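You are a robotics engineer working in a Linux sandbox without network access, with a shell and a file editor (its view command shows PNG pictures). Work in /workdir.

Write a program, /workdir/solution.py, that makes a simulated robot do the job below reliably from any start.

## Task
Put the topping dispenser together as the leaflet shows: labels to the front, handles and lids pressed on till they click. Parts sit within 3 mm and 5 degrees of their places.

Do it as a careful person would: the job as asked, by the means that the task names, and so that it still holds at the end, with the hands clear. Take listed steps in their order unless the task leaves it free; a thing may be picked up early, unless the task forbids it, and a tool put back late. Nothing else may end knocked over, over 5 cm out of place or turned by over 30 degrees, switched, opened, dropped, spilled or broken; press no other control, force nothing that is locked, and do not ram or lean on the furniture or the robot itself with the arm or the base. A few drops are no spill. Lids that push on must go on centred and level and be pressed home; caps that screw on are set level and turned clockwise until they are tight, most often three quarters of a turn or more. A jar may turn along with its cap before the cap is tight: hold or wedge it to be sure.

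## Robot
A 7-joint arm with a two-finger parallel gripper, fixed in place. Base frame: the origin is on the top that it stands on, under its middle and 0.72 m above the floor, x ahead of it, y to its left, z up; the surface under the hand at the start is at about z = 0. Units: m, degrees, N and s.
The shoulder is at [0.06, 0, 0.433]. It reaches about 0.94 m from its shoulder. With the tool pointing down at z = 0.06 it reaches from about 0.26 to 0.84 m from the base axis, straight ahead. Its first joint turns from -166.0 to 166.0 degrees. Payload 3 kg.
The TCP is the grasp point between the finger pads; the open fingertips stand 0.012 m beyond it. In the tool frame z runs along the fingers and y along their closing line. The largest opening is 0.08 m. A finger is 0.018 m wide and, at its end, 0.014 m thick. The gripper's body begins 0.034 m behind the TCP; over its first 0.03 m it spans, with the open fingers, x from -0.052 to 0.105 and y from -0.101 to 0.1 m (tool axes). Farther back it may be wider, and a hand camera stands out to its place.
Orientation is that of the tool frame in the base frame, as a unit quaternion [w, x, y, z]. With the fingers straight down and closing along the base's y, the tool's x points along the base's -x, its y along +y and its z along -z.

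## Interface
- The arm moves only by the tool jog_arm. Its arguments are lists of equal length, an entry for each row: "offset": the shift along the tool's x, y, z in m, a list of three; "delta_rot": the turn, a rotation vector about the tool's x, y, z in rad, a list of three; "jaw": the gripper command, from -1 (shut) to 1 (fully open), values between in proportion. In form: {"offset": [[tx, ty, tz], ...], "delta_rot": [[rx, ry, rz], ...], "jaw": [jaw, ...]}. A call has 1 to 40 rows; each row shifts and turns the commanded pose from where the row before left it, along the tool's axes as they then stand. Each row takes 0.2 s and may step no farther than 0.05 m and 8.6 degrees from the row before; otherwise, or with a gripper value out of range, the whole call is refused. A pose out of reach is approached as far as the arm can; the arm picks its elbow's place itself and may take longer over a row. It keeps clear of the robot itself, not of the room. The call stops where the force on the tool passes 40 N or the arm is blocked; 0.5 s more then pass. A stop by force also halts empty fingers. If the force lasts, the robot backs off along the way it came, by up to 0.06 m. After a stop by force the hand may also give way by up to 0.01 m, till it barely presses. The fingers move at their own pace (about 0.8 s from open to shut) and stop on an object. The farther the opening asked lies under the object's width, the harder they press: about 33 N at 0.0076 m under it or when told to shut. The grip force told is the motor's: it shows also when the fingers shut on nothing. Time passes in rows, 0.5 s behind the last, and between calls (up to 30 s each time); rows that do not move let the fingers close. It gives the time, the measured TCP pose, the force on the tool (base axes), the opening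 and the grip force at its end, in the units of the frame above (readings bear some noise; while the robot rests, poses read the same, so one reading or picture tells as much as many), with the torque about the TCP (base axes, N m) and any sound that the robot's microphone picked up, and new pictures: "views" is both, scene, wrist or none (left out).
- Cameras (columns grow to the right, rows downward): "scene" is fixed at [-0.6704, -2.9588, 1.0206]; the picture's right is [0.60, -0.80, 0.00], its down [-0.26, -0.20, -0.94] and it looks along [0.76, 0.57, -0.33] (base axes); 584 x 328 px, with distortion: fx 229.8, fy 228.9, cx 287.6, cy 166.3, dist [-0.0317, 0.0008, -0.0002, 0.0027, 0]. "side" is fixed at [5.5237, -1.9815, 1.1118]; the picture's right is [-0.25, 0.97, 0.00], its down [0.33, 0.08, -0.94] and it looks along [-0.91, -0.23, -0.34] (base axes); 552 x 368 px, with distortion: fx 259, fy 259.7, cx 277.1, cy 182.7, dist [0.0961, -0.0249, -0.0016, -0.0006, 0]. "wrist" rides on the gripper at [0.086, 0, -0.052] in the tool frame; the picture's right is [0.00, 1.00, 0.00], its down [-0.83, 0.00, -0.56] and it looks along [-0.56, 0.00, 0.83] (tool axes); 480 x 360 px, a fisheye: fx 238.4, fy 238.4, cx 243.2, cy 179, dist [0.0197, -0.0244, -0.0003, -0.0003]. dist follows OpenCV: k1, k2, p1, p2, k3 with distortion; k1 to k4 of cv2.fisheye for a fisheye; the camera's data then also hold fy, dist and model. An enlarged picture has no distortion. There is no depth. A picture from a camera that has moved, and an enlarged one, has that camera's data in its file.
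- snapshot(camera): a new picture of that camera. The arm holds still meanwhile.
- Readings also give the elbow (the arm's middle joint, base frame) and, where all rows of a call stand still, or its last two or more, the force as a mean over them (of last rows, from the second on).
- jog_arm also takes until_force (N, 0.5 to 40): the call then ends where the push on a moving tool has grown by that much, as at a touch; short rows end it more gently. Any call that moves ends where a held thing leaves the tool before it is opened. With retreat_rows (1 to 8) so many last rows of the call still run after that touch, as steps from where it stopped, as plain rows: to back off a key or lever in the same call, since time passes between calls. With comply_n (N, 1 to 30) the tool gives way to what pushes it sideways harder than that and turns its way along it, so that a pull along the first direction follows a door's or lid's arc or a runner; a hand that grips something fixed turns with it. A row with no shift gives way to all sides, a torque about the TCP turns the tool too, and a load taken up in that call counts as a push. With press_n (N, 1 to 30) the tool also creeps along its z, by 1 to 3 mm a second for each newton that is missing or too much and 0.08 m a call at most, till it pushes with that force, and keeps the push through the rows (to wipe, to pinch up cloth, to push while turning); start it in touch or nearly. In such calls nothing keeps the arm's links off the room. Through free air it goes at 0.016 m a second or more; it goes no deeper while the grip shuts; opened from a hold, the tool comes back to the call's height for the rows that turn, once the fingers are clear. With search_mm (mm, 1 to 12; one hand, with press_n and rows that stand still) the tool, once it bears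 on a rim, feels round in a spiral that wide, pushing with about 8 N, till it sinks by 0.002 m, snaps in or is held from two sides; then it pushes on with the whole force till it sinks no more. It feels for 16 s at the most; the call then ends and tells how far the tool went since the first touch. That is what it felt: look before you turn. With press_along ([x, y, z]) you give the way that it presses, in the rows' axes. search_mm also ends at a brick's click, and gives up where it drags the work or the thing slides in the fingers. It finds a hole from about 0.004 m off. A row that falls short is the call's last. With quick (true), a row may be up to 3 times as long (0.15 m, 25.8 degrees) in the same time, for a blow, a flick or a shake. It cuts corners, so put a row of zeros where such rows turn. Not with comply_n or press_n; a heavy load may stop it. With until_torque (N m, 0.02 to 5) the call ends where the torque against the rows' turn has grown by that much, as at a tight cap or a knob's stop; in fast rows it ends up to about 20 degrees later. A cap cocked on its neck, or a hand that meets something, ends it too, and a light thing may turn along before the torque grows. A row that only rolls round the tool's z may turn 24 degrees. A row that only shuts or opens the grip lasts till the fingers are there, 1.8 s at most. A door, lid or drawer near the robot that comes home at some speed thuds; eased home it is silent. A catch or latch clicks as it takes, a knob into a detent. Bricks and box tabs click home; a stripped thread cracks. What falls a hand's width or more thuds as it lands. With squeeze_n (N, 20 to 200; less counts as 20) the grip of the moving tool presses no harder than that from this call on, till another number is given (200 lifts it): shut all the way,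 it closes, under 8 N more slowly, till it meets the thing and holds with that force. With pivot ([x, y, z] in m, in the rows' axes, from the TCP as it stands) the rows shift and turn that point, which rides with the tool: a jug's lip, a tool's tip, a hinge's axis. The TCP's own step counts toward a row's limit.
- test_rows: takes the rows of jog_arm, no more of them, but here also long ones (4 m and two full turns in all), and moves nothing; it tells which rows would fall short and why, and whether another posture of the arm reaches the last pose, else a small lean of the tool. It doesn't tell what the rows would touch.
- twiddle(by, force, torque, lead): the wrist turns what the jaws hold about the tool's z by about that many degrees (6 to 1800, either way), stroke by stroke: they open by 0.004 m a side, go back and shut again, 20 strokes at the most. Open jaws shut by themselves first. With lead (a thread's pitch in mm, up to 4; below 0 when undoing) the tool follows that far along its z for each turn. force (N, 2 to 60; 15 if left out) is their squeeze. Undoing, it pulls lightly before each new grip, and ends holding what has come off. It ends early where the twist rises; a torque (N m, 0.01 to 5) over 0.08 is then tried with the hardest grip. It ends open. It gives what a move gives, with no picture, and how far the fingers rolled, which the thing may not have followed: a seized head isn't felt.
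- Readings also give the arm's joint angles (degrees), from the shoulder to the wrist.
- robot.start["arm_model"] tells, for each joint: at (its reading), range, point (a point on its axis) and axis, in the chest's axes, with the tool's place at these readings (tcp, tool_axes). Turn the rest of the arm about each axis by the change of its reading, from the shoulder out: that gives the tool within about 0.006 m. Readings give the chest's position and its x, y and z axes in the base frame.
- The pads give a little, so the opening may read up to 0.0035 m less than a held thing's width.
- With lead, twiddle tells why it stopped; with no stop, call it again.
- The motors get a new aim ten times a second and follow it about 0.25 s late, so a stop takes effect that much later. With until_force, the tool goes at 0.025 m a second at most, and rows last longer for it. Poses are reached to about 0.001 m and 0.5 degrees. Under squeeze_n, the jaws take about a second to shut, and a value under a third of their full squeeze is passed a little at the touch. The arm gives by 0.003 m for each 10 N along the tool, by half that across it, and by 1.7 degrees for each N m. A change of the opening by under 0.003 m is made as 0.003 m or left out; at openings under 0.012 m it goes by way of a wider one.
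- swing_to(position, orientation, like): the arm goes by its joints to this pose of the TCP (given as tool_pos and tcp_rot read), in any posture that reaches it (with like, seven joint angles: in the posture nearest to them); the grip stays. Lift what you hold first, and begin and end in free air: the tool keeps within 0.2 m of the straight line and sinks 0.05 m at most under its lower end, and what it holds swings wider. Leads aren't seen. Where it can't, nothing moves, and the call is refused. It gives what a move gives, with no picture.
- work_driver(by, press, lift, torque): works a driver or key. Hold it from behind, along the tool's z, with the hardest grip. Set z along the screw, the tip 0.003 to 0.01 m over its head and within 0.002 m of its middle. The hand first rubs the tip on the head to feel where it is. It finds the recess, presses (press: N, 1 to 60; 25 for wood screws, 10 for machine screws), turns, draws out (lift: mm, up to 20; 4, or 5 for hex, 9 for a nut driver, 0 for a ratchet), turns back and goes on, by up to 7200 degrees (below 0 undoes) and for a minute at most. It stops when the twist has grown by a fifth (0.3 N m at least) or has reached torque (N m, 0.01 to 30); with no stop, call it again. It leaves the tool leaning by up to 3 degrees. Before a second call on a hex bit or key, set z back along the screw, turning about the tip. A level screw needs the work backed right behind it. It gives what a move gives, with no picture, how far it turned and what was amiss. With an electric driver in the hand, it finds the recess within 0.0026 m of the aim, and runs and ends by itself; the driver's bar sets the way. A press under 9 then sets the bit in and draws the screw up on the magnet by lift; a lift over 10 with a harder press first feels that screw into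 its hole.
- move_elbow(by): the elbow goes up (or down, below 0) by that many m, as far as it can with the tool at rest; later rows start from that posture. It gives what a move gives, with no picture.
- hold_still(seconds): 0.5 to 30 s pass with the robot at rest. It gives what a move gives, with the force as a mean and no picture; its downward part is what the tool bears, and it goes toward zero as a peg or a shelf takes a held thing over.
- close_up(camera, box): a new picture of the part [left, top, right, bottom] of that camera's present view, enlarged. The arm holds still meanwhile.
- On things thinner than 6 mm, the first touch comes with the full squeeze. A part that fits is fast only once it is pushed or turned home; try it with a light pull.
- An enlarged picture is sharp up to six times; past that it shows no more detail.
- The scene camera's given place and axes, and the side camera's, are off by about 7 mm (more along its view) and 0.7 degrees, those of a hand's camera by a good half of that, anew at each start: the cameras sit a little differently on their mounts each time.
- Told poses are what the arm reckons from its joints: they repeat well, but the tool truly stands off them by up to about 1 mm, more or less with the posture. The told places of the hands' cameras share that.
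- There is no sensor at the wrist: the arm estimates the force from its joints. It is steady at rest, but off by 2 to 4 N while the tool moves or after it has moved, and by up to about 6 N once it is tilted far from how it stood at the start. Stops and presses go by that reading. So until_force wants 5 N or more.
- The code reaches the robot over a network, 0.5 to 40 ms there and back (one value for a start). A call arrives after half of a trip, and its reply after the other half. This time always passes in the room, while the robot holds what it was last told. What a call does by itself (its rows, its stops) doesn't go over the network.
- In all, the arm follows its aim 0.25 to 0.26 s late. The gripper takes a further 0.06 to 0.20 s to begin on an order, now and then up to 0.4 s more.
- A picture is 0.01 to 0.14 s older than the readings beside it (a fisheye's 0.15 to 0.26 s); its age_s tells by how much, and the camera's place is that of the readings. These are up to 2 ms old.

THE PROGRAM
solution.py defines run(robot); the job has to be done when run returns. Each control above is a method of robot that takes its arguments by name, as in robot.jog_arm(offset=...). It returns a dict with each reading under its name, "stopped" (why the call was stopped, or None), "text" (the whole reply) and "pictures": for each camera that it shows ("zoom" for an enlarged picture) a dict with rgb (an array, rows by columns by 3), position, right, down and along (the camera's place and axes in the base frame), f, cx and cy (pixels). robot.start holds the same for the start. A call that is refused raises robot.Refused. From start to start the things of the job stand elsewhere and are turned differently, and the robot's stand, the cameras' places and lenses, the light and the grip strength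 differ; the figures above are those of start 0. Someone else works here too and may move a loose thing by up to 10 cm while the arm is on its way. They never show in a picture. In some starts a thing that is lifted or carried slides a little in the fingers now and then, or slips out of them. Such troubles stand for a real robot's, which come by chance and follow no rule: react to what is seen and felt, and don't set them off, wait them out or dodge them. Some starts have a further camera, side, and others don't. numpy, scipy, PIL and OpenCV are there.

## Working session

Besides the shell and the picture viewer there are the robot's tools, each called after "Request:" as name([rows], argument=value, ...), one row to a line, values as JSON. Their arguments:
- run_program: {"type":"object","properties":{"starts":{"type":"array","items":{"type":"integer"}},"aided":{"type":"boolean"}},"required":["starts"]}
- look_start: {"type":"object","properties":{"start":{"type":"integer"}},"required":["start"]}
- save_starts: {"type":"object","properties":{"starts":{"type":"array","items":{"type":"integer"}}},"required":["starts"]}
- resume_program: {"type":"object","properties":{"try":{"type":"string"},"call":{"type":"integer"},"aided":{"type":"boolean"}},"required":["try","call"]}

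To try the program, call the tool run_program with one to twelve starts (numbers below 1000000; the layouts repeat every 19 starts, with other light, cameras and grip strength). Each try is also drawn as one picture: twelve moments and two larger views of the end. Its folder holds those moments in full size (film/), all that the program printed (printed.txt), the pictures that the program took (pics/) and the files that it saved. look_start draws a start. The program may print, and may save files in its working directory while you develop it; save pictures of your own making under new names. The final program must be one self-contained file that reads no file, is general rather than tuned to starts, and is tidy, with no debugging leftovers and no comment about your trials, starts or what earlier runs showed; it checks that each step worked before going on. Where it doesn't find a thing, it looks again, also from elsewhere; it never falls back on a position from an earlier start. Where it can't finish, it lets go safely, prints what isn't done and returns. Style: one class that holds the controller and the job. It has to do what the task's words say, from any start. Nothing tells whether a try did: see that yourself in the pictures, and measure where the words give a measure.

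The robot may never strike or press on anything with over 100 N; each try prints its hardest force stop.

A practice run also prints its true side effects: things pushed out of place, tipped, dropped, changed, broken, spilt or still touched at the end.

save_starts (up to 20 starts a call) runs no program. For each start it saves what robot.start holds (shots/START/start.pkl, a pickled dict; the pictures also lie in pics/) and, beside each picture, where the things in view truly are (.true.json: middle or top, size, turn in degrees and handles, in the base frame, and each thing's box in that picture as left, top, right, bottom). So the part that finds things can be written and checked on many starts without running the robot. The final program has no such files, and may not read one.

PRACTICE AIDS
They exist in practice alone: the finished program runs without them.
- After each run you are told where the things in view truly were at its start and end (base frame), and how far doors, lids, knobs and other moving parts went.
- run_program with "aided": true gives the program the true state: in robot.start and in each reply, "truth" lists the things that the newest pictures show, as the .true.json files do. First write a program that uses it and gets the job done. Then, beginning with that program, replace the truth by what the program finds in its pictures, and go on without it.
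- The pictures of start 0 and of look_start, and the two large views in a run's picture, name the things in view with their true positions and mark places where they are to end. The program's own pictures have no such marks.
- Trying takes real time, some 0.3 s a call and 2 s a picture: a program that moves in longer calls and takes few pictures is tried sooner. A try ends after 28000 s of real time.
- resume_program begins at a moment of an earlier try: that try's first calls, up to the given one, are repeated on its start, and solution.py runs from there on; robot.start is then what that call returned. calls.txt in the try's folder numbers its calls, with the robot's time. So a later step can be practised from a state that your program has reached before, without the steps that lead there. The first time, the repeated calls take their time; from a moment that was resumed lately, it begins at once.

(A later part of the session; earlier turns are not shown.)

View /tmp/w0.png

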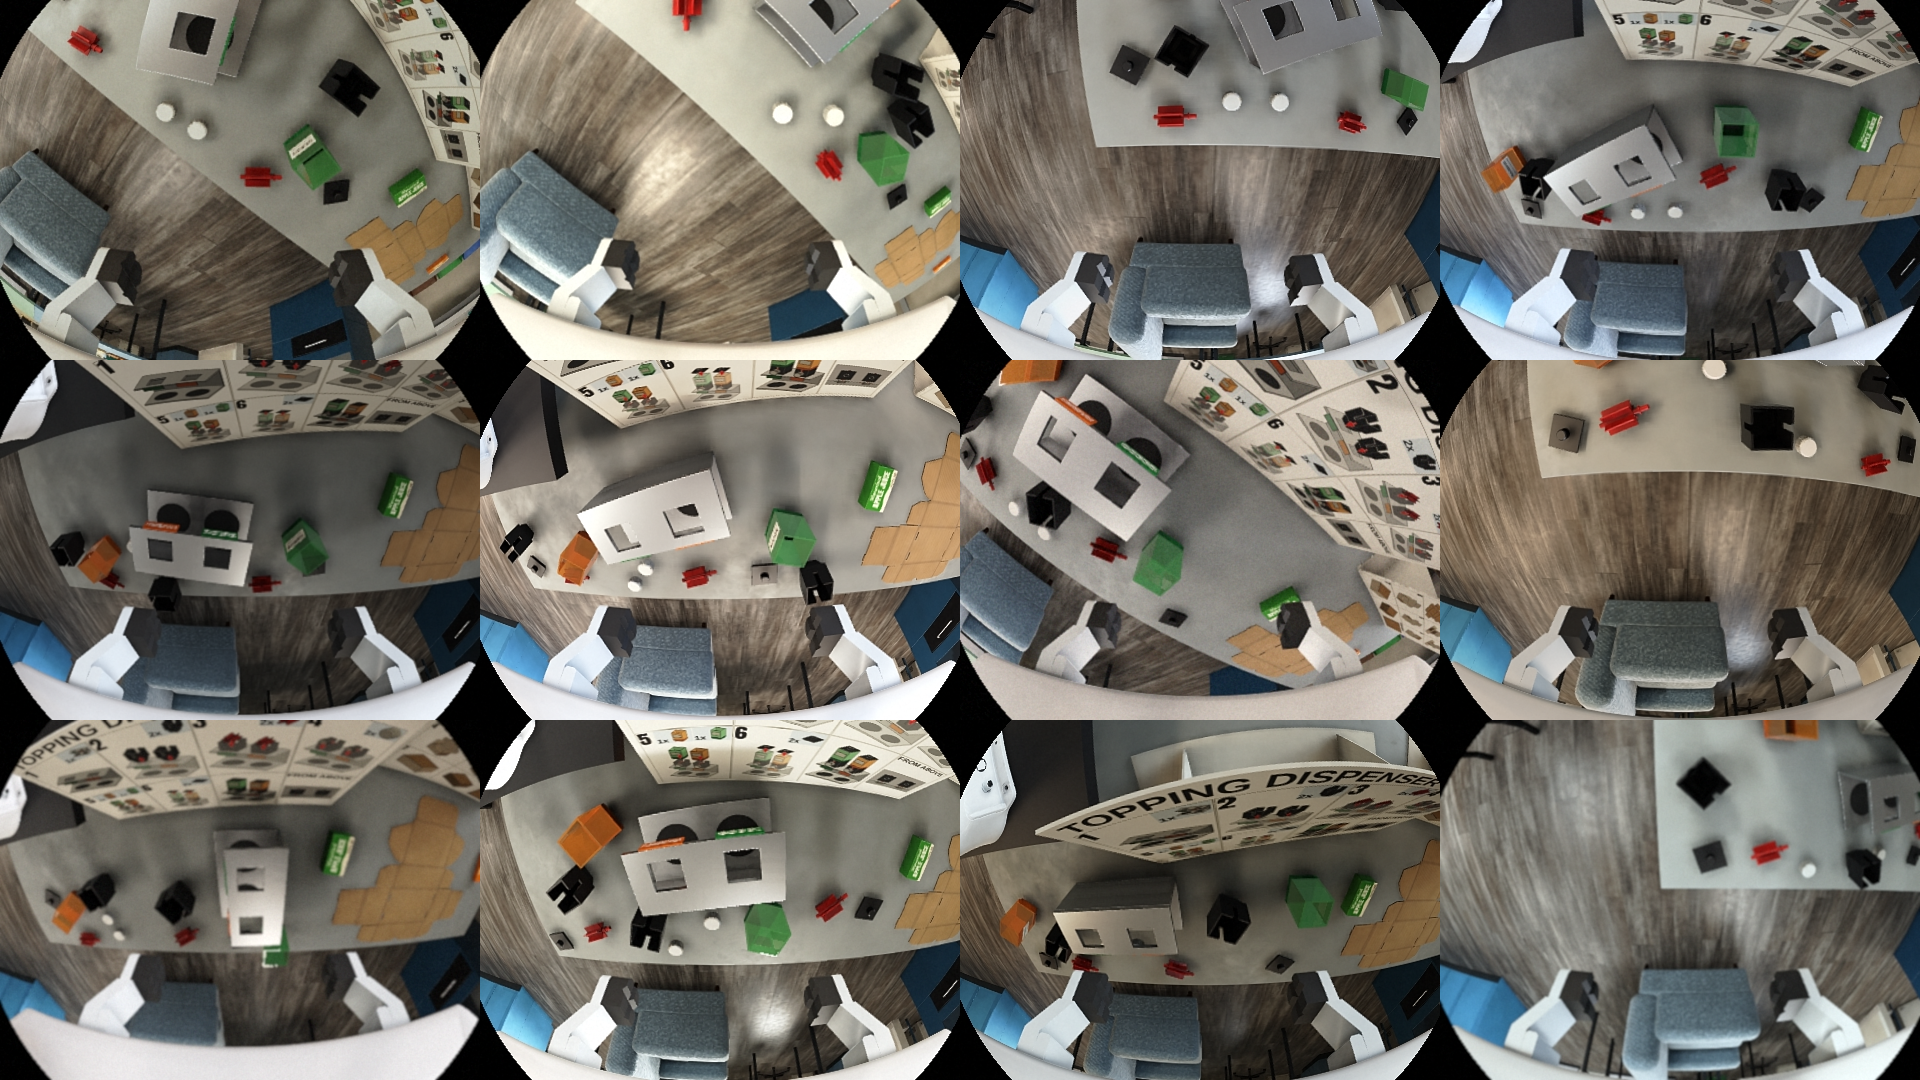

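View /tmp/w1.png

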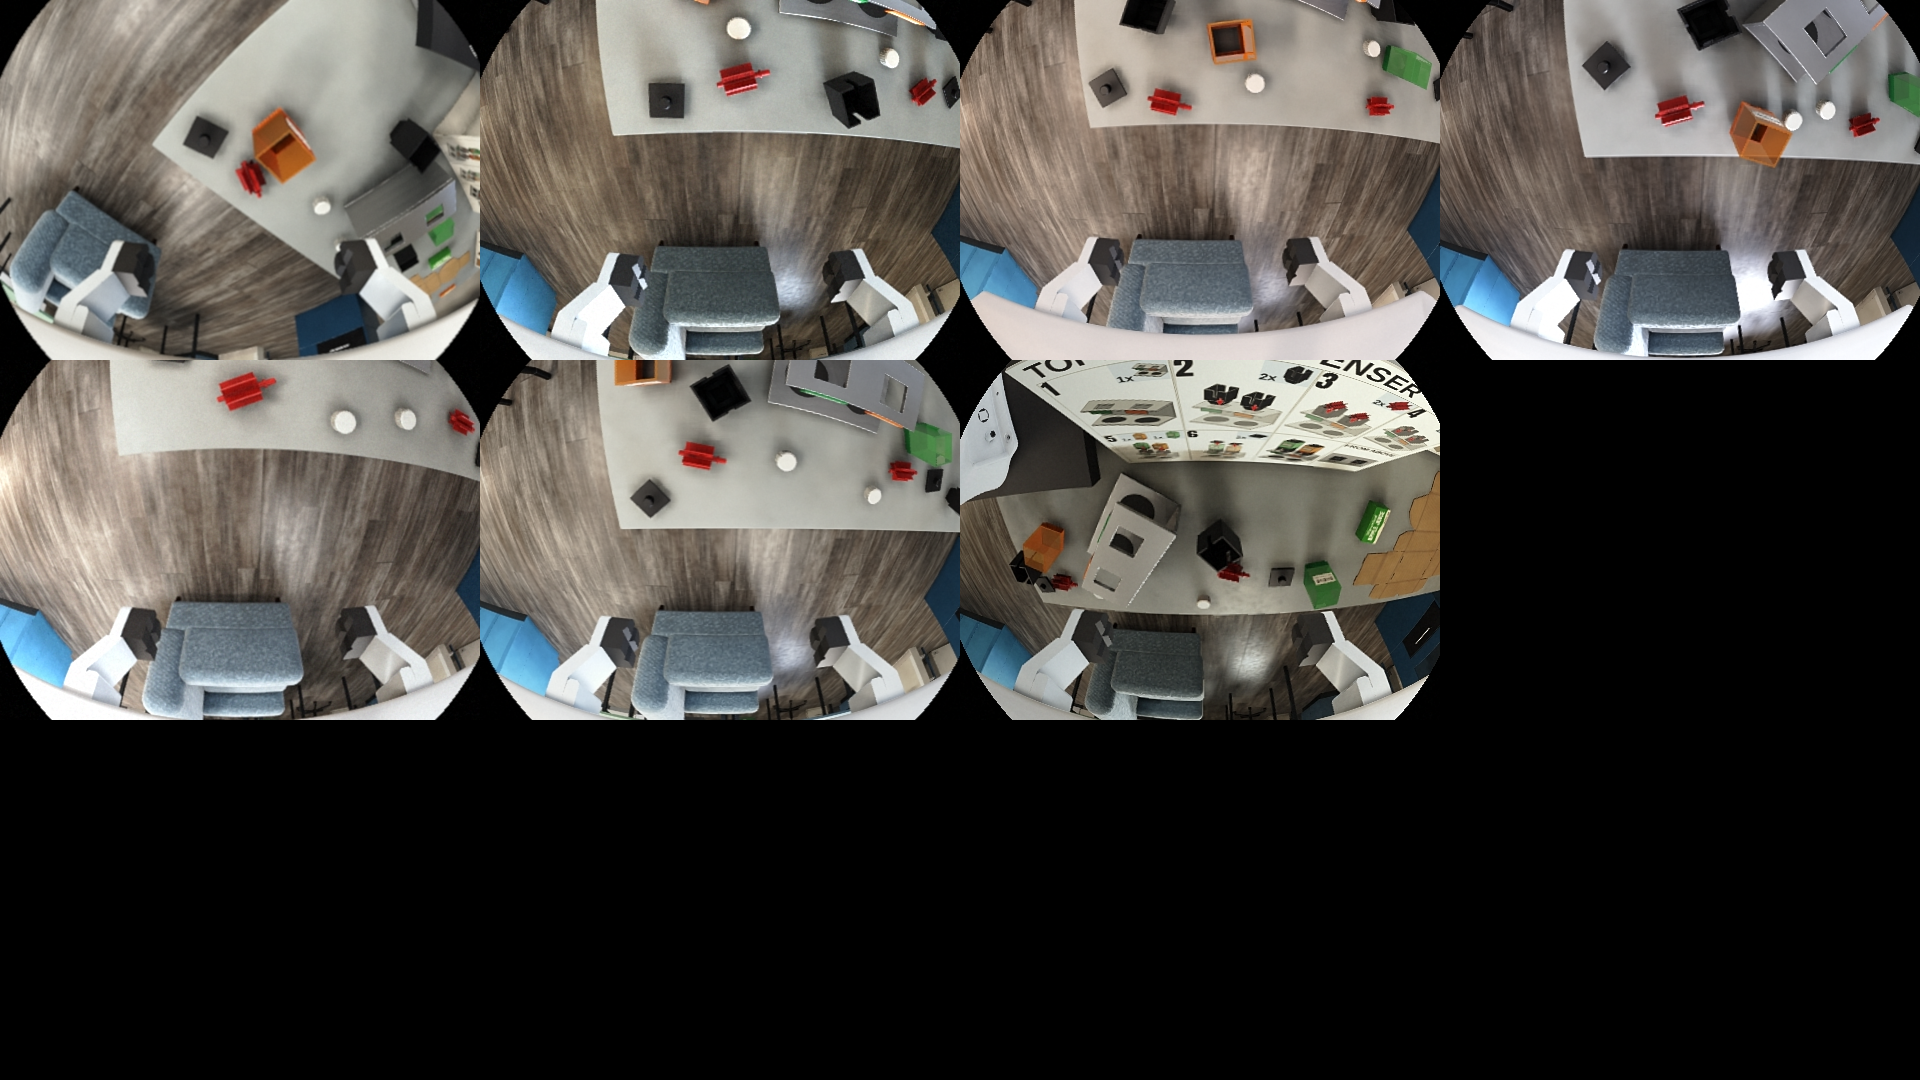

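Request:
look_start(start=9)

```text
clock: 0.0
tool_pos: [0.2436, 0.3385, 0.3263]
tcp_rot: [0.001, -0.001, 1.0, 0.0]
wrist_force: [0.0, 0.0, 0.0]
wrist_torque: [0.0, 0.0, 0.0]
grip_width: 0.08
gripper_force: 0.2
joint angles: [60.1, -19.0, 1.5, 156.1, 0.6, 42.8, 60.9]
elbow: [0.0459, -0.02, 0.7589]
chest position: [0.0, 0.0001, 0.4331]
chest axes: [[1.0, 0.0004, 0.0], [-0.0004, 1.0, 0.0], [0.0, 0.0, 1.0]]
pictures: runs/002_start9/pics/000_scene.png, runs/002_start9/pics/000_wrist.png, runs/002_start9/pics/000_side.png
```

View /workdir/runs/002_start9/pics/000_wrist.png

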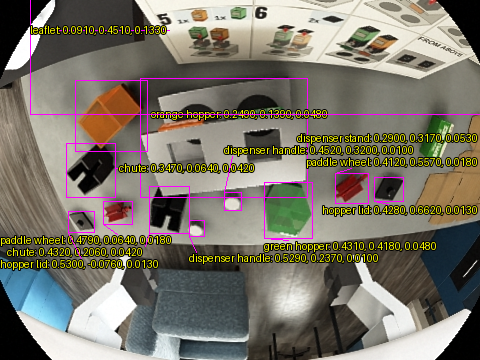

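```bash
cd /workdir; ls -R runs | head -30; python3 - <<'E'
import pickle
for s in range(19):
    d=pickle.load(open(f'shots/{s}/start.pkl','rb'))
    w=d['pictures']['wrist']
    print(s,w['f'],w['fy'],w['cx'],w['cy'],w['dist'],w['position']-d['tool_pos'],w['along'],w['right'], d['arm_model']['point'][0], d['arm_model']['range'][-1])
E
```

```text
runs:
002_start9

runs/002_start9:
pics

runs/002_start9/pics:
000_scene.json
000_scene.png
000_side.json
000_side.png
000_wrist.json
000_wrist.png
0 238.4 238.4 243.2 179.0 [ 0.0197 -0.0244 -0.0003 -0.0003] [-0.0861  0.      0.0518] [ 0.5623  0.0011 -0.827 ] [-7.e-04  1.e+00  9.e-04] [0.06, 0.0, 0.0] [-209.0, 119.0]
1 238.4 238.4 243.2 179.0 [ 0.0197 -0.0244 -0.0003 -0.0003] [-0.0859 -0.0008  0.0517] [ 5.613e-01  1.000e-04 -8.276e-01] [0.0015 1.     0.0011] [0.06, 0.0, 0.0] [-209.0, 119.0]
2 238.4 238.4 243.2 179.0 [ 0.0197 -0.0244 -0.0003 -0.0003] [-0.0861 -0.0003  0.052 ] [ 5.621e-01 -3.000e-04 -8.271e-01] [1.5e-03 1.0e+00 7.0e-04] [0.06, 0.0, 0.0] [-209.0, 119.0]
3 238.4 238.4 243.2 179.0 [ 0.0197 -0.0244 -0.0003 -0.0003] [-8.71e-02  1.00e-04  5.17e-02] [ 5.622e-01  8.000e-04 -8.270e-01] [3.0e-04 1.0e+00 1.1e-03] [0.06, 0.0, 0.0] [-209.0, 119.0]
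4 238.4 238.4 243.2 179.0 [ 0.0197 -0.0244 -0.0003 -0.0003] [-0.0867  0.0006  0.0518] [ 0.5612 -0.0012 -0.8277] [ 6.0e-04  1.0e+00 -1.2e-03] [0.06, 0.0, 0.0] [-209.0, 119.0]
5 238.4 238.4 243.2 179.0 [ 0.0197 -0.0244 -0.0003 -0.0003] [-0.0858  0.0004  0.0517] [ 0.5633 -0.001  -0.8263] [-8.0e-04  1.0e+00 -1.8e-03] [0.06, 0.0, 0.0] [-209.0, 119.0]
6 238.4 238.4 243.2 179.0 [ 0.0197 -0.0244 -0.0003 -0.0003] [-0.0854  0.0003  0.0511] [ 0.5614 -0.0012 -0.8275] [ 7.e-04  1.e+00 -1.e-03] [0.06, 0.0, 0.0] [-209.0, 119.0]
7 238.4 238.4 243.2 179.0 [ 0.0197 -0.0244 -0.0003 -0.0003] [-0.0861  0.0006  0.0517] [ 0.5614 -0.0022 -0.8275] [ 7.0e-04  1.0e+00 -2.1e-03] [0.06, 0.0, 0.0] [-209.0, 119.0]
8 238.4 238.4 243.2 179.0 [ 0.0197 -0.0244 -0.0003 -0.0003] [-0.0848  0.0004  0.0498] [ 5.631e-01 -6.000e-04 -8.264e-01] [0.0012 1.     0.    ] [0.06, 0.0, 0.0] [-209.0, 119.0]
9 238.4 238.4 243.2 179.0 [ 0.0197 -0.0244 -0.0003 -0.0003] [-0.0868  0.0003  0.0515] [ 0.5649  0.0015 -0.8252] [-9.0e-04  1.0e+00  1.1e-03] [0.06, 0.0, 0.0] [-209.0, 119.0]
10 238.4 238.4 243.2 179.0 [ 0.0197 -0.0244 -0.0003 -0.0003] [-0.0857 -0.0005  0.0517] [ 5.631e-01  7.000e-04 -8.264e-01] [-9.e-04  1.e+00  3.e-04] [0.06, 0.0, 0.0] [-209.0, 119.0]
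11 238.4 238.4 243.2 179.0 [ 0.0197 -0.0244 -0.0003 -0.0003] [-0.0871  0.0001  0.0517] [ 0.5626  0.     -0.8267] [-8.e-04  1.e+00 -6.e-04] [0.06, 0.0, 0.0] [-209.0, 119.0]
12 238.4 238.4 243.2 179.0 [ 0.0197 -0.0244 -0.0003 -0.0003] [-0.087  -0.0004  0.052 ] [ 0.5624  0.0011 -0.8268] [-3.0e-04  1.0e+00  1.1e-03] [0.06, 0.0, 0.0] [-209.0, 119.0]
13 238.4 238.4 243.2 179.0 [ 0.0197 -0.0244 -0.0003 -0.0003] [-0.0861  0.0006  0.0521] [ 5.626e-01 -4.000e-04 -8.267e-01] [8.e-04 1.e+00 1.e-04] [0.06, 0.0, 0.0] [-209.0, 119.0]
14 238.4 238.4 243.2 179.0 [ 0.0197 -0.0244 -0.0003 -0.0003] [-0.0867  0.0004  0.0514] [ 5.599e-01  1.000e-04 -8.286e-01] [-3.e-04  1.e+00 -2.e-04] [0.06, 0.0, 0.0] [-209.0, 119.0]
15 238.4 238.4 243.2 179.0 [ 0.0197 -0.0244 -0.0003 -0.0003] [-8.58e-02 -1.00e-04  5.17e-02] [ 5.618e-01 -6.000e-04 -8.273e-01] [ 6.e-04  1.e+00 -3.e-04] [0.06, 0.0, 0.0] [-209.0, 119.0]
16 238.4 238.4 243.2 179.0 [ 0.0197 -0.0244 -0.0003 -0.0003] [-0.0862 -0.0004  0.0517] [ 0.5632 -0.     -0.8263] [-5.e-04  1.e+00 -3.e-04] [0.06, 0.0, 0.0] [-209.0, 119.0]
17 238.4 238.4 243.2 179.0 [ 0.0197 -0.0244 -0.0003 -0.0003] [-0.0862 -0.0006  0.0518] [ 0.563   0.0014 -0.8265] [-0.0025  1.      0.    ] [0.06, 0.0, 0.0] [-209.0, 119.0]
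18 238.4 238.4 243.2 179.0 [ 0.0197 -0.0244 -0.0003 -0.0003] [-0.0867 -0.0004  0.0518] [ 5.640e-01  3.000e-04 -8.258e-01] [-6.e-04  1.e+00 -2.e-04] [0.06, 0.0, 0.0] [-209.0, 119.0]
```

```bash
mkdir -p /workdir/dev; cd /workdir; cat > dev/base.py <<'E'
import numpy as np, pickle, cv2
from scipy.spatial.transform import Rotation as Rot
CAM_P=np.array([0.086,0,-0.052])
CAM_R=np.array([[0,1,0],[-0.827,0,-0.5623],[-0.5623,0,0.827]]).T
def q2R(q): return Rot.from_quat([q[1],q[2],q[3],q[0]]).as_matrix()
def R2q(R):
    q=Rot.from_matrix(R).as_quat(); return [float(q[3]),float(q[0]),float(q[1]),float(q[2])]
def Rz(d): return Rot.from_euler('z',d,degrees=True).as_matrix()
def Ry(d): return Rot.from_euler('y',d,degrees=True).as_matrix()
def Rx(d): return Rot.from_euler('x',d,degrees=True).as_matrix()
DOWN=np.diag([-1.,1,-1])
class B:
    def __init__(s,robot):
        s.r=robot; s.last=robot.start; s.jaw=1.0; s.n=0
        s.p=np.array(s.last['tool_pos'],float); s.R=q2R(s.last['tcp_rot'])
    def sync(s):
        s.p=np.array(s.last['tool_pos'],float); s.R=q2R(s.last['tcp_rot'])
    def go(s,p,R=None,step=0.04,ang=8,jaw=None,hold=0,**kw):
        p=np.array(p,float); R=s.R if R is None else R
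        if jaw is not None: s.jaw=jaw
        rv=Rot.from_matrix(s.R.T@R).as_rotvec()
        n=max(1,int(np.ceil(max(np.linalg.norm(p-s.p)/step,np.degrees(np.linalg.norm(rv))/ang))))
        off=[];rot=[];Rc=s.R.copy()
        for i in range(n):
            off.append((Rc.T@(p-s.p)/n).tolist()); rot.append((rv/n).tolist()); Rc=Rc@Rot.from_rotvec(rv/n).as_matrix()
        off+=[[0,0,0]]*hold; rot+=[[0,0,0]]*hold
        for i in range(0,len(off),40):
            s.last=s.r.jog_arm(offset=off[i:i+40],delta_rot=rot[i:i+40],jaw=[s.jaw]*len(off[i:i+40]),**kw)
            if s.last['stopped']: print('STOP',s.last['stopped']); s.sync(); return s.last
        s.p=p; s.R=R
        e=np.array(s.last['tool_pos'])-p
        if np.linalg.norm(e)>0.003: print('short',e,s.last['text'])
        return s.last
    def swing(s,p,R,like=None):
        kw={} if like is None else {'like':like}
        s.last=s.r.swing_to(position=list(map(float,p)),orientation=R2q(R),**kw); s.sync(); return s.last
    def snap(s,name=None):
        d=s.r.snapshot(camera='wrist'); s.save(d,name); return d
    def zoom(s,box,name=None,camera='wrist'):
        d=s.r.close_up(camera=camera,box=[int(b) for b in box]); s.save(d,name); return d
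    def save(s,d,name):
        s.n+=1
        pickle.dump((d,s.last),open(f'{name or "p%03d"%s.n}.pkl','wb'))
def cam_pose(c,t,yaw_hint=None):
    """tool pose whose camera is at c and looks at t, image-up = world up"""
    c=np.array(c,float); z=np.array(t,float)-c; z/=np.linalg.norm(z)
    x=np.cross(z,[0,0,1.]) if yaw_hint is None else np.array([np.cos(np.radians(yaw_hint)),np.sin(np.radians(yaw_hint)),0])
    x-=z*(x@z); x/=np.linalg.norm(x); y=np.cross(z,x)
    R=np.c_[x,y,z]@CAM_R.T
    u,_,v=np.linalg.svd(R);R=u@v
    return c-R@CAM_P,R
E
cat > dev/e1.py <<'E'
def run(robot):
    b=B(robot)
    p,R=cam_pose([0.42,0.45,0.33],[0.10,0.45,0.14],-90)
    print(p,R)
    b.go([0.35,0.40,0.40])
    try:
        print(b.swing(p,R)['text'])
    except robot.Refused as e:
        print(e)
        p,R=cam_pose([0.42,0.45,0.33],[0.10,0.45,0.14],90)
        print(b.swing(p,R)['text'])
    d=b.snap(); print(d['text'])
    for box in [[90,70,250,190],[230,70,390,190],[90,170,250,290],[230,170,390,290]]:
        d=b.zoom(box); print(d['text']); print({k:(v if k!='rgb' else v.shape) for k,v in d['pictures']['zoom'].items()})
E
cat dev/base.py dev/e1.py > solution.py
```

```text
(no output)
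```

Request:
run_program(starts=[9], aided=true)

```text
start 9: the program ran to its end; ended at 7 s after 7 calls; force stops 0; side effects: none; picture: runs/003_start9/film.png
truly, at the start (base frame, m): dispenser stand middle [0.29, 0.317, 0.053], turned -82.0 degrees; chute middle [0.347, 0.064, 0.042], turned -153.0 degrees; paddle wheel middle [0.479, 0.064, 0.018], turned -161.0 degrees; green hopper middle [0.431, 0.418, 0.048], turned 71.0 degrees; chute middle [0.432, 0.206, 0.042], turned 73.0 degrees; paddle wheel middle [0.412, 0.557, 0.018], turned -136.0 degrees; orange hopper middle [0.249, 0.139, 0.048], turned -56.0 degrees; dispenser handle middle [0.529, 0.237, 0.01], turned 109.0 degrees; hopper lid middle [0.53, -0.076, 0.013], turned 103.0 degrees; dispenser handle middle [0.452, 0.32, 0.01], turned 90.0 degrees; hopper lid middle [0.428, 0.662, 0.013], turned 170.0 degrees; leaflet middle [0.091, 0.451, 0.133], turned 91.0 degrees
truly, at the end (base frame, m): dispenser stand middle [0.29, 0.317, 0.053], turned -82.0 degrees; chute middle [0.347, 0.064, 0.042], turned -153.0 degrees; green hopper middle [0.431, 0.418, 0.048], turned 71.0 degrees; chute middle [0.432, 0.206, 0.042], turned 73.0 degrees; paddle wheel middle [0.412, 0.557, 0.018], turned -136.0 degrees; orange hopper middle [0.249, 0.139, 0.048], turned -56.0 degrees; dispenser handle middle [0.452, 0.32, 0.01], turned 90.0 degrees; hopper lid middle [0.428, 0.662, 0.013], turned 170.0 degrees; leaflet middle [0.091, 0.451, 0.133], turned 91.0 degrees; apple juice pack middle [0.295, 0.745, 0.016], turned 174.0 degrees
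[0.32006505 0.45       0.31936963] [[ 9.05661931e-01  2.58518205e-17 -4.24000551e-01]
 [ 2.58518205e-17 -1.00000000e+00 -5.75190487e-18]
 [-4.24000551e-01 -5.75190487e-18 -9.05661931e-01]]
clock: 6.4
tool_pos: [0.3205, 0.45, 0.3197]
tcp_rot: [0.001, 0.977, -0.001, -0.215]
wrist_force: [0.1, 0.9, 1.0]
wrist_torque: [-0.04, 0.2, 0.16]
grip_width: 0.08
gripper_force: 0.1
joint angles: [27.6, 12.7, 27.1, 120.2, 16.0, 64.2, -134.0]
elbow: [0.168, 0.099, 0.725]
chest position: [0.0, 0.0001, 0.4331]
chest axes: [[1.0, 0.0, 0.0], [0.0, 1.0, 0.0], [0.0, 0.0, 1.0]]
taken
2.38 times; it has an f, cx and cy of its own
{'position': array([0.4204, 0.4505, 0.33  ]), 'right': array([-0.0018, -1.    ,  0.0018]), 'down': array([-0.5147,  0.0025,  0.8574]), 'along': array([-8.574e-01,  6.000e-04, -5.147e-01]), 'f': 566.4, 'cx': 462.5, 'cy': 389.2, 'age_s': 0.219, 'rgb': (480, 480, 3)}
2.43 times; it has an f, cx and cy of its own
{'position': array([0.4204, 0.4505, 0.33  ]), 'right': array([-0.0019, -1.    ,  0.0019]), 'down': array([-0.5147,  0.0026,  0.8574]), 'along': array([-8.574e-01,  7.000e-04, -5.147e-01]), 'f': 578.4, 'cx': 34.3, 'cy': 389.8, 'age_s': 0.206, 'rgb': (480, 480, 3)}
2.37 times; it has an f, cx and cy of its own
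{'position': array([0.4204, 0.4505, 0.33  ]), 'right': array([-0.0019, -1.    ,  0.0019]), 'down': array([-0.5147,  0.0026,  0.8574]), 'along': array([-8.574e-01,  7.000e-04, -5.147e-01]), 'f': 564.6, 'cx': 462.5, 'cy': 84.4, 'age_s': 0.226, 'rgb': (480, 480, 3)}
2.42 times; it has an f, cx and cy of its own
{'position': array([0.4204, 0.4505, 0.33  ]), 'right': array([-0.002 , -1.    ,  0.0019]), 'down': array([-0.5147,  0.0027,  0.8574]), 'along': array([-8.574e-01,  8.000e-04, -5.147e-01]), 'f': 576.5, 'cx': 34.2, 'cy': 83.9, 'age_s': 0.213, 'rgb': (480, 480, 3)}
```

```bash
cd /workdir; ls -R runs/003_start9; cat runs/003_start9/calls.txt; cat > dev/sheet.py <<'E'
import sys
from PIL import Image
def sheet(files,out,cols=2,scale=1):
    ims=[Image.open(f).convert('RGB') for f in files]
    w=max(i.width for i in ims)*scale;h=max(i.height for i in ims)*scale
    w=int(w);h=int(h)
    W=Image.new('RGB',(w*cols,h*((len(ims)+cols-1)//cols)))
    for k,i in enumerate(ims): W.paste(i.resize((int(i.width*scale),int(i.height*scale)),Image.LANCZOS),(w*(k%cols),h*(k//cols)))
    W.save(out)
if __name__=='__main__': sheet(sys.argv[4:],sys.argv[1],int(sys.argv[2]),float(sys.argv[3]))
E
python3 dev/sheet.py /tmp/a.png 2 1.5 runs/003_start9/pics/*zoom*.png
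```

```text
runs/003_start9:
calls.txt
film
film.png
p001.pkl
p002.pkl
p003.pkl
p004.pkl
p005.pkl
pics
printed.txt
solution.py

runs/003_start9/film:
00_0s.png
01_0s.png
02_0s.png
03_6s.png
04_6s.png
05_6s.png
06_6s.png
07_6s.png
08_6s.png
09_7s.png
10_7s.png
11_7s.png

runs/003_start9/pics:
000_scene.json
000_scene.png
000_side.json
000_side.png
000_wrist.json
000_wrist.png
004_wrist.json
004_wrist.png
005_zoom.json
005_zoom.png
006_zoom.json
006_zoom.png
007_zoom.json
007_zoom.png
008_zoom.json
008_zoom.png
1 1.3 s jog_arm
2 6.4 s swing_to
3 6.5 s snapshot
4 6.5 s close_up
5 6.5 s close_up
6 6.5 s close_up
7 6.5 s close_up
```

View /tmp/a.png

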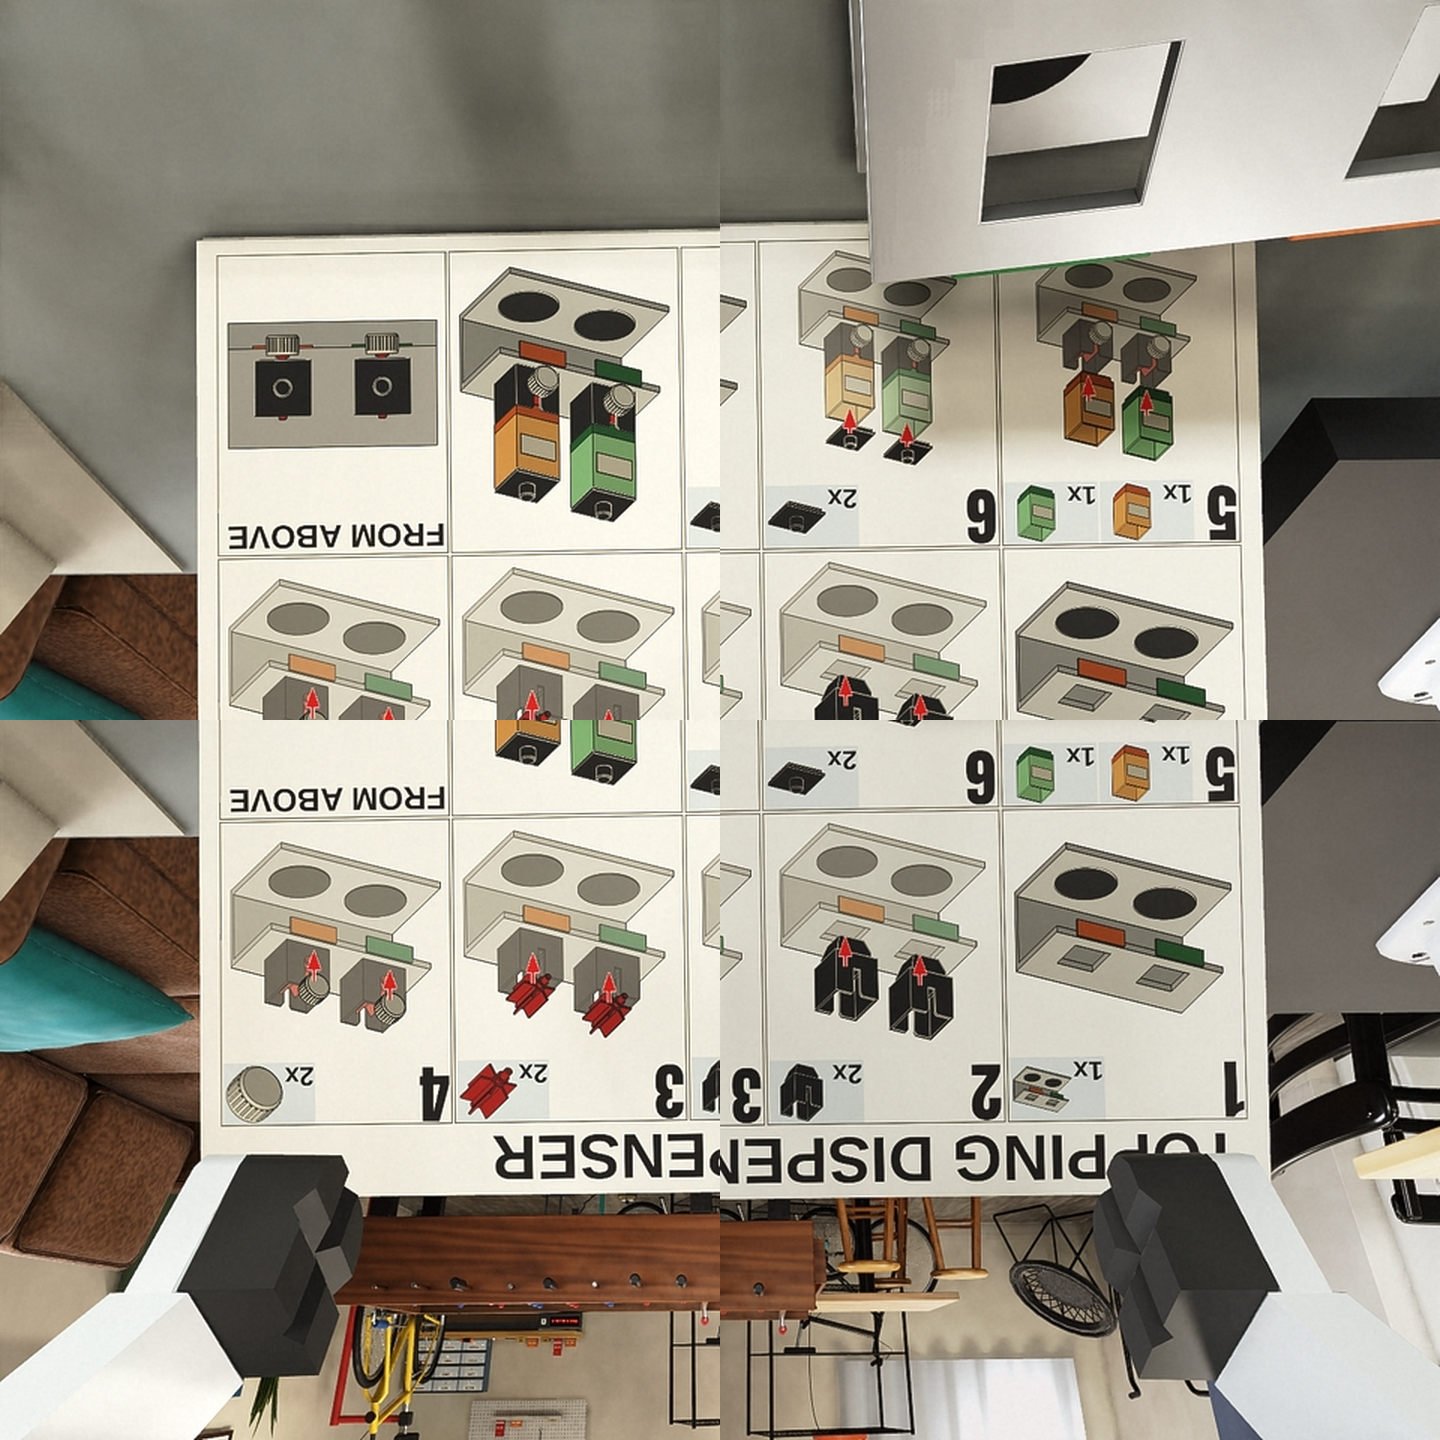

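```bash
cd /workdir; cat >> dev/base.py <<'E'
def project(cam,P):
    P=np.atleast_2d(P)-cam['position']
    x,y,z=P@cam['right'],P@cam['down'],P@cam['along']
    if cam.get('model')=='fisheye':
        r=np.hypot(x,y)+1e-12; t=np.arctan2(r,z); k=cam['dist']
        td=t*(1+k[0]*t**2+k[1]*t**4+k[2]*t**6+k[3]*t**8)
        return np.c_[cam['cx']+cam['f']*td*x/r,cam['cy']+cam['fy']*td*y/r]
    return np.c_[cam['cx']+cam['f']*x/z,cam['cy']+cam['f']*y/z]
E
cat > dev/e1.py <<'E'
def run(robot):
    b=B(robot)
    p,R=cam_pose([0.42,0.45,0.33],[0.10,0.45,0.14],-90)
    b.go([0.35,0.40,0.40])
    b.swing(p,R)
    for y in (0.505,0.395):
      p,R=cam_pose([0.30,y,0.33],[0.10,y,0.15],-90)
      b.go(p,R)
      d=b.snap()
      c=d['pictures']['wrist']
      for yy in (y+0.052,y-0.052):
        for x,z in ((0.075,0.175),(0.135,0.06)):
          u=project(c,[x,yy,z])[0]
          b.zoom([u[0]-52,u[1]-52,u[0]+52,u[1]+52])
E
cat dev/base.py dev/e1.py > solution.py
```

```text
(no output)
```

Request:
run_program(starts=[9], aided=true)

```text
start 9: the program ran to its end; ended at 9 s after 14 calls; force stops 0; side effects: none; picture: runs/004_start9/film.png
truly, at the start (base frame, m): dispenser stand middle [0.29, 0.317, 0.053], turned -82.0 degrees; chute middle [0.347, 0.064, 0.042], turned -153.0 degrees; paddle wheel middle [0.479, 0.064, 0.018], turned -161.0 degrees; green hopper middle [0.431, 0.418, 0.048], turned 71.0 degrees; chute middle [0.432, 0.206, 0.042], turned 73.0 degrees; paddle wheel middle [0.412, 0.557, 0.018], turned -136.0 degrees; orange hopper middle [0.249, 0.139, 0.048], turned -56.0 degrees; dispenser handle middle [0.529, 0.237, 0.01], turned 109.0 degrees; hopper lid middle [0.53, -0.076, 0.013], turned 103.0 degrees; dispenser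 handle middle [0.452, 0.32, 0.01], turned 90.0 degrees; hopper lid middle [0.428, 0.662, 0.013], turned 170.0 degrees; leaflet middle [0.091, 0.451, 0.133], turned 91.0 degrees
truly, at the end (base frame, m): dispenser stand middle [0.29, 0.317, 0.053], turned -82.0 degrees; chute middle [0.347, 0.064, 0.042], turned -153.0 degrees; green hopper middle [0.431, 0.418, 0.048], turned 71.0 degrees; chute middle [0.432, 0.206, 0.042], turned 73.0 degrees; paddle wheel middle [0.412, 0.557, 0.018], turned -136.0 degrees; orange hopper middle [0.249, 0.139, 0.048], turned -56.0 degrees; hopper lid middle [0.428, 0.662, 0.013], turned 170.0 degrees; leaflet middle [0.091, 0.451, 0.133], turned 91.0 degrees
```

```bash
cd /workdir; python3 dev/sheet.py /tmp/a.png 4 1 runs/004_start9/pics/*zoom*.png; python3 -c "
from PIL import Image
Image.open('/tmp/a.png').rotate(180).save('/tmp/a.png')"
```

```text
(no output)
```

View /tmp/a.png

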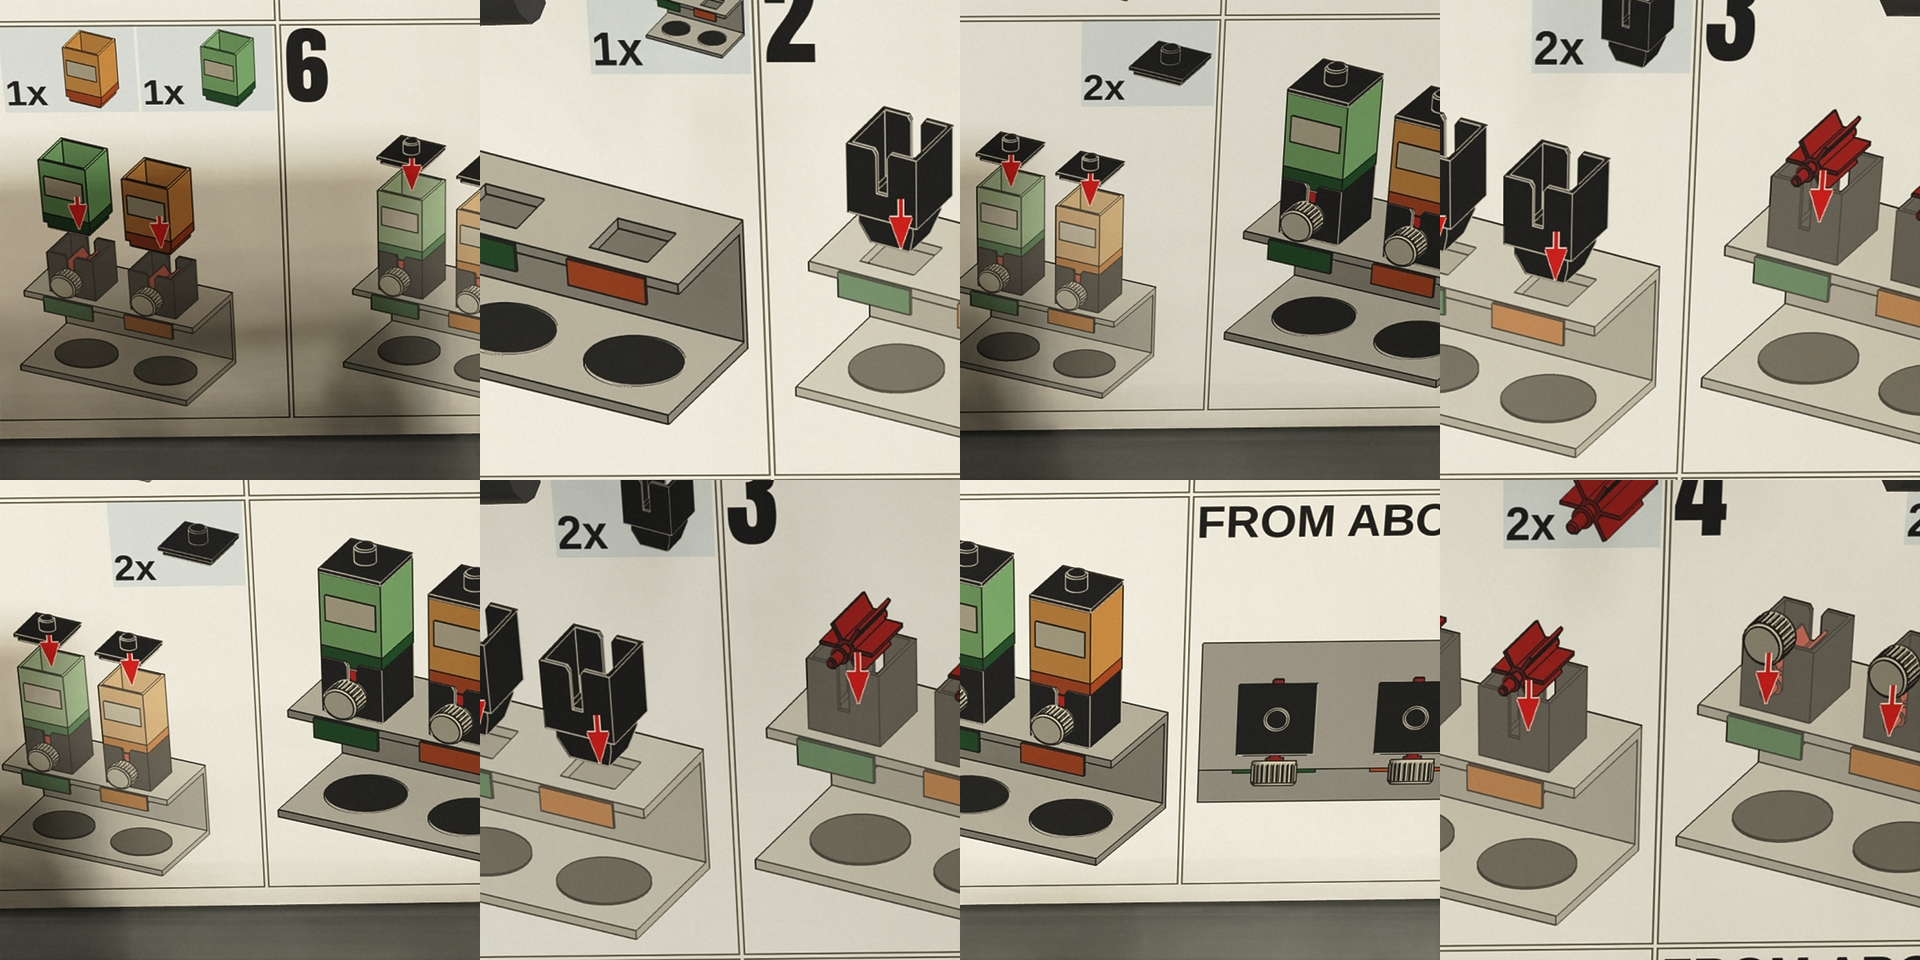

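```bash
cd /workdir; cat >> dev/base.py <<'E'
def view(b,t,az,el,dist,size,name=None,jaw=None):
    """camera sits at azimuth az / elevation el from t; fingers are above the camera's view axis"""
    t=np.array(t,float)
    c=t+dist*np.array([np.cos(np.radians(az))*np.cos(np.radians(el)),np.sin(np.radians(az))*np.cos(np.radians(el)),np.sin(np.radians(el))])
    p,R=cam_pose(c,t,az-90)
    try:
        if np.linalg.norm(Rot.from_matrix(b.R.T@R).as_rotvec())>1.2 or True:
            b.go([b.p[0],b.p[1],max(b.p[2],0.25)])
            b.swing([p[0],p[1],max(p[2],0.25)],R)
        b.go(p,R)
    except b.r.Refused as e:
        print('refused',az,el,e); return
    h=max(40,size/2/dist*238)
    return b.zoom([243-h,179-h,243+h,179+h],name)
E
cat > dev/e1.py <<'E'
def run(robot):
    b=B(robot)
    b.go([0.35,0.30,0.40])
    for nm,t,sz,azs in [('chute',[0.347,0.064,0.042],0.11,[(-153,89),(-153,45),(-63,45),(27,40),(-108,30)]),
                    ('wheel',[0.479,0.064,0.018],0.09,[(-161,89),(-71,45),(19,35),(-71,25)]),
                    ('handle',[0.529,0.237,0.01],0.05,[(180,89),(0,30),(0,55)]),
                    ('lid',[0.53,-0.076,0.013],0.08,[(193,89),(-77,30),(-167,45)]),
                    ('hopper',[0.431,0.418,0.048],0.12,[(161,89),(71,40),(-19,35),(26,50)]),
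                    ('stand',[0.29,0.317,0.08],0.24,[(8,89),(8,55),(98,50),(-172,60)])]:
        for az,el in azs:
            view(b,t,az,el,0.2 if nm!='stand' else 0.27,sz,f'{nm}_{az}_{el}')
E
cat dev/base.py dev/e1.py > solution.py
```

```text
(no output)
```

Request:
run_program(starts=[9], aided=true)

```text
start 9: the program ran to its end; ended at 129 s after 93 calls; force stops 0; side effects: none; picture: runs/005_start9/film.png
truly, at the start (base frame, m): dispenser stand middle [0.29, 0.317, 0.053], turned -82.0 degrees; chute middle [0.347, 0.064, 0.042], turned -153.0 degrees; paddle wheel middle [0.479, 0.064, 0.018], turned -161.0 degrees; green hopper middle [0.431, 0.418, 0.048], turned 71.0 degrees; chute middle [0.432, 0.206, 0.042], turned 73.0 degrees; paddle wheel middle [0.412, 0.557, 0.018], turned -136.0 degrees; orange hopper middle [0.249, 0.139, 0.048], turned -56.0 degrees; dispenser handle middle [0.529, 0.237, 0.01], turned 109.0 degrees; hopper lid middle [0.53, -0.076, 0.013], turned 103.0 degrees; dispenser handle middle [0.452, 0.32, 0.01], turned 90.0 degrees; hopper lid middle [0.428, 0.662, 0.013], turned 170.0 degrees; leaflet middle [0.091, 0.451, 0.133], turned 91.0 degrees
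truly, at the end (base frame, m): dispenser stand middle [0.29, 0.317, 0.053], turned -82.0 degrees; chute middle [0.347, 0.064, 0.042], turned -153.0 degrees; paddle wheel middle [0.479, 0.064, 0.018], turned -161.0 degrees; green hopper middle [0.431, 0.418, 0.048], turned 71.0 degrees; chute middle [0.432, 0.206, 0.042], turned 73.0 degrees; paddle wheel middle [0.412, 0.557, 0.018], turned -136.0 degrees; orange hopper middle [0.249, 0.139, 0.048], turned -56.0 degrees; dispenser handle middle [0.529, 0.237, 0.01], turned 109.0 degrees; hopper lid middle [0.53, -0.076, 0.013], turned 103.0 degrees; dispenser handle middle [0.452, 0.32, 0.01], turned 90.0 degrees; hopper lid middle [0.428, 0.662, 0.013], turned 170.0 degrees; leaflet middle [0.091, 0.451, 0.133], turned 91.0 degrees
truly, parts that move: breakfast box left inner wall turns from 90 (shut) to 0 (open) degrees: 0 at the start, 0 to 0 on the way, 0 at the end; breakfast box left wall top turns from 90 (shut) to 0 (open) degrees: 0 at the start, 0 to 0 on the way, 0 at the end; breakfast box left outer wall turns from 90 (shut) to 0 (open) degrees: -0 at the start, -0 to -0 on the way, -0 at the end
```

```bash
cd /workdir; cat > dev/pk.py <<'E'
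import sys,pickle,numpy as np
from PIL import Image,ImageDraw
def load(f):
    d,l=pickle.load(open(f,'rb')); p=d['pictures']; return p.get('zoom') or p.get('wrist')
def sheet(files,out,cols,gamma=1.0,rot=True,scale=1):
    ims=[]
    for f in files:
        a=(255*(load(f)['rgb']/255.)**gamma).astype('uint8')
        im=Image.fromarray(a[::-1,::-1] if rot else a); im=im.resize((int(im.width*scale),int(im.height*scale)),Image.LANCZOS); ImageDraw.Draw(im).text((3,3),f.split('/')[-1][:-4],fill=(255,255,0)); ims.append(im)
    w=max(i.width for i in ims);h=max(i.height for i in ims)
    W=Image.new('RGB',(w*cols,h*((len(ims)+cols-1)//cols)))
    for k,i in enumerate(ims): W.paste(i,(w*(k%cols),h*(k//cols)))
    W.save(out)
if __name__=='__main__': sheet(sys.argv[4:],sys.argv[1],int(sys.argv[2]),float(sys.argv[3]))
E
R=runs/005_start9; python3 dev/pk.py /tmp/a.png 4 0.55 $R/chute*.pkl $R/lid*.pkl;  python3 dev/pk.py /tmp/b.png 4 0.8 $R/wheel*.pkl $R/handle*.pkl; python3 dev/pk.py /tmp/c.png 4 0.9 $R/hopper*.pkl $R/stand*.pkl
```

```text
(no output)
```

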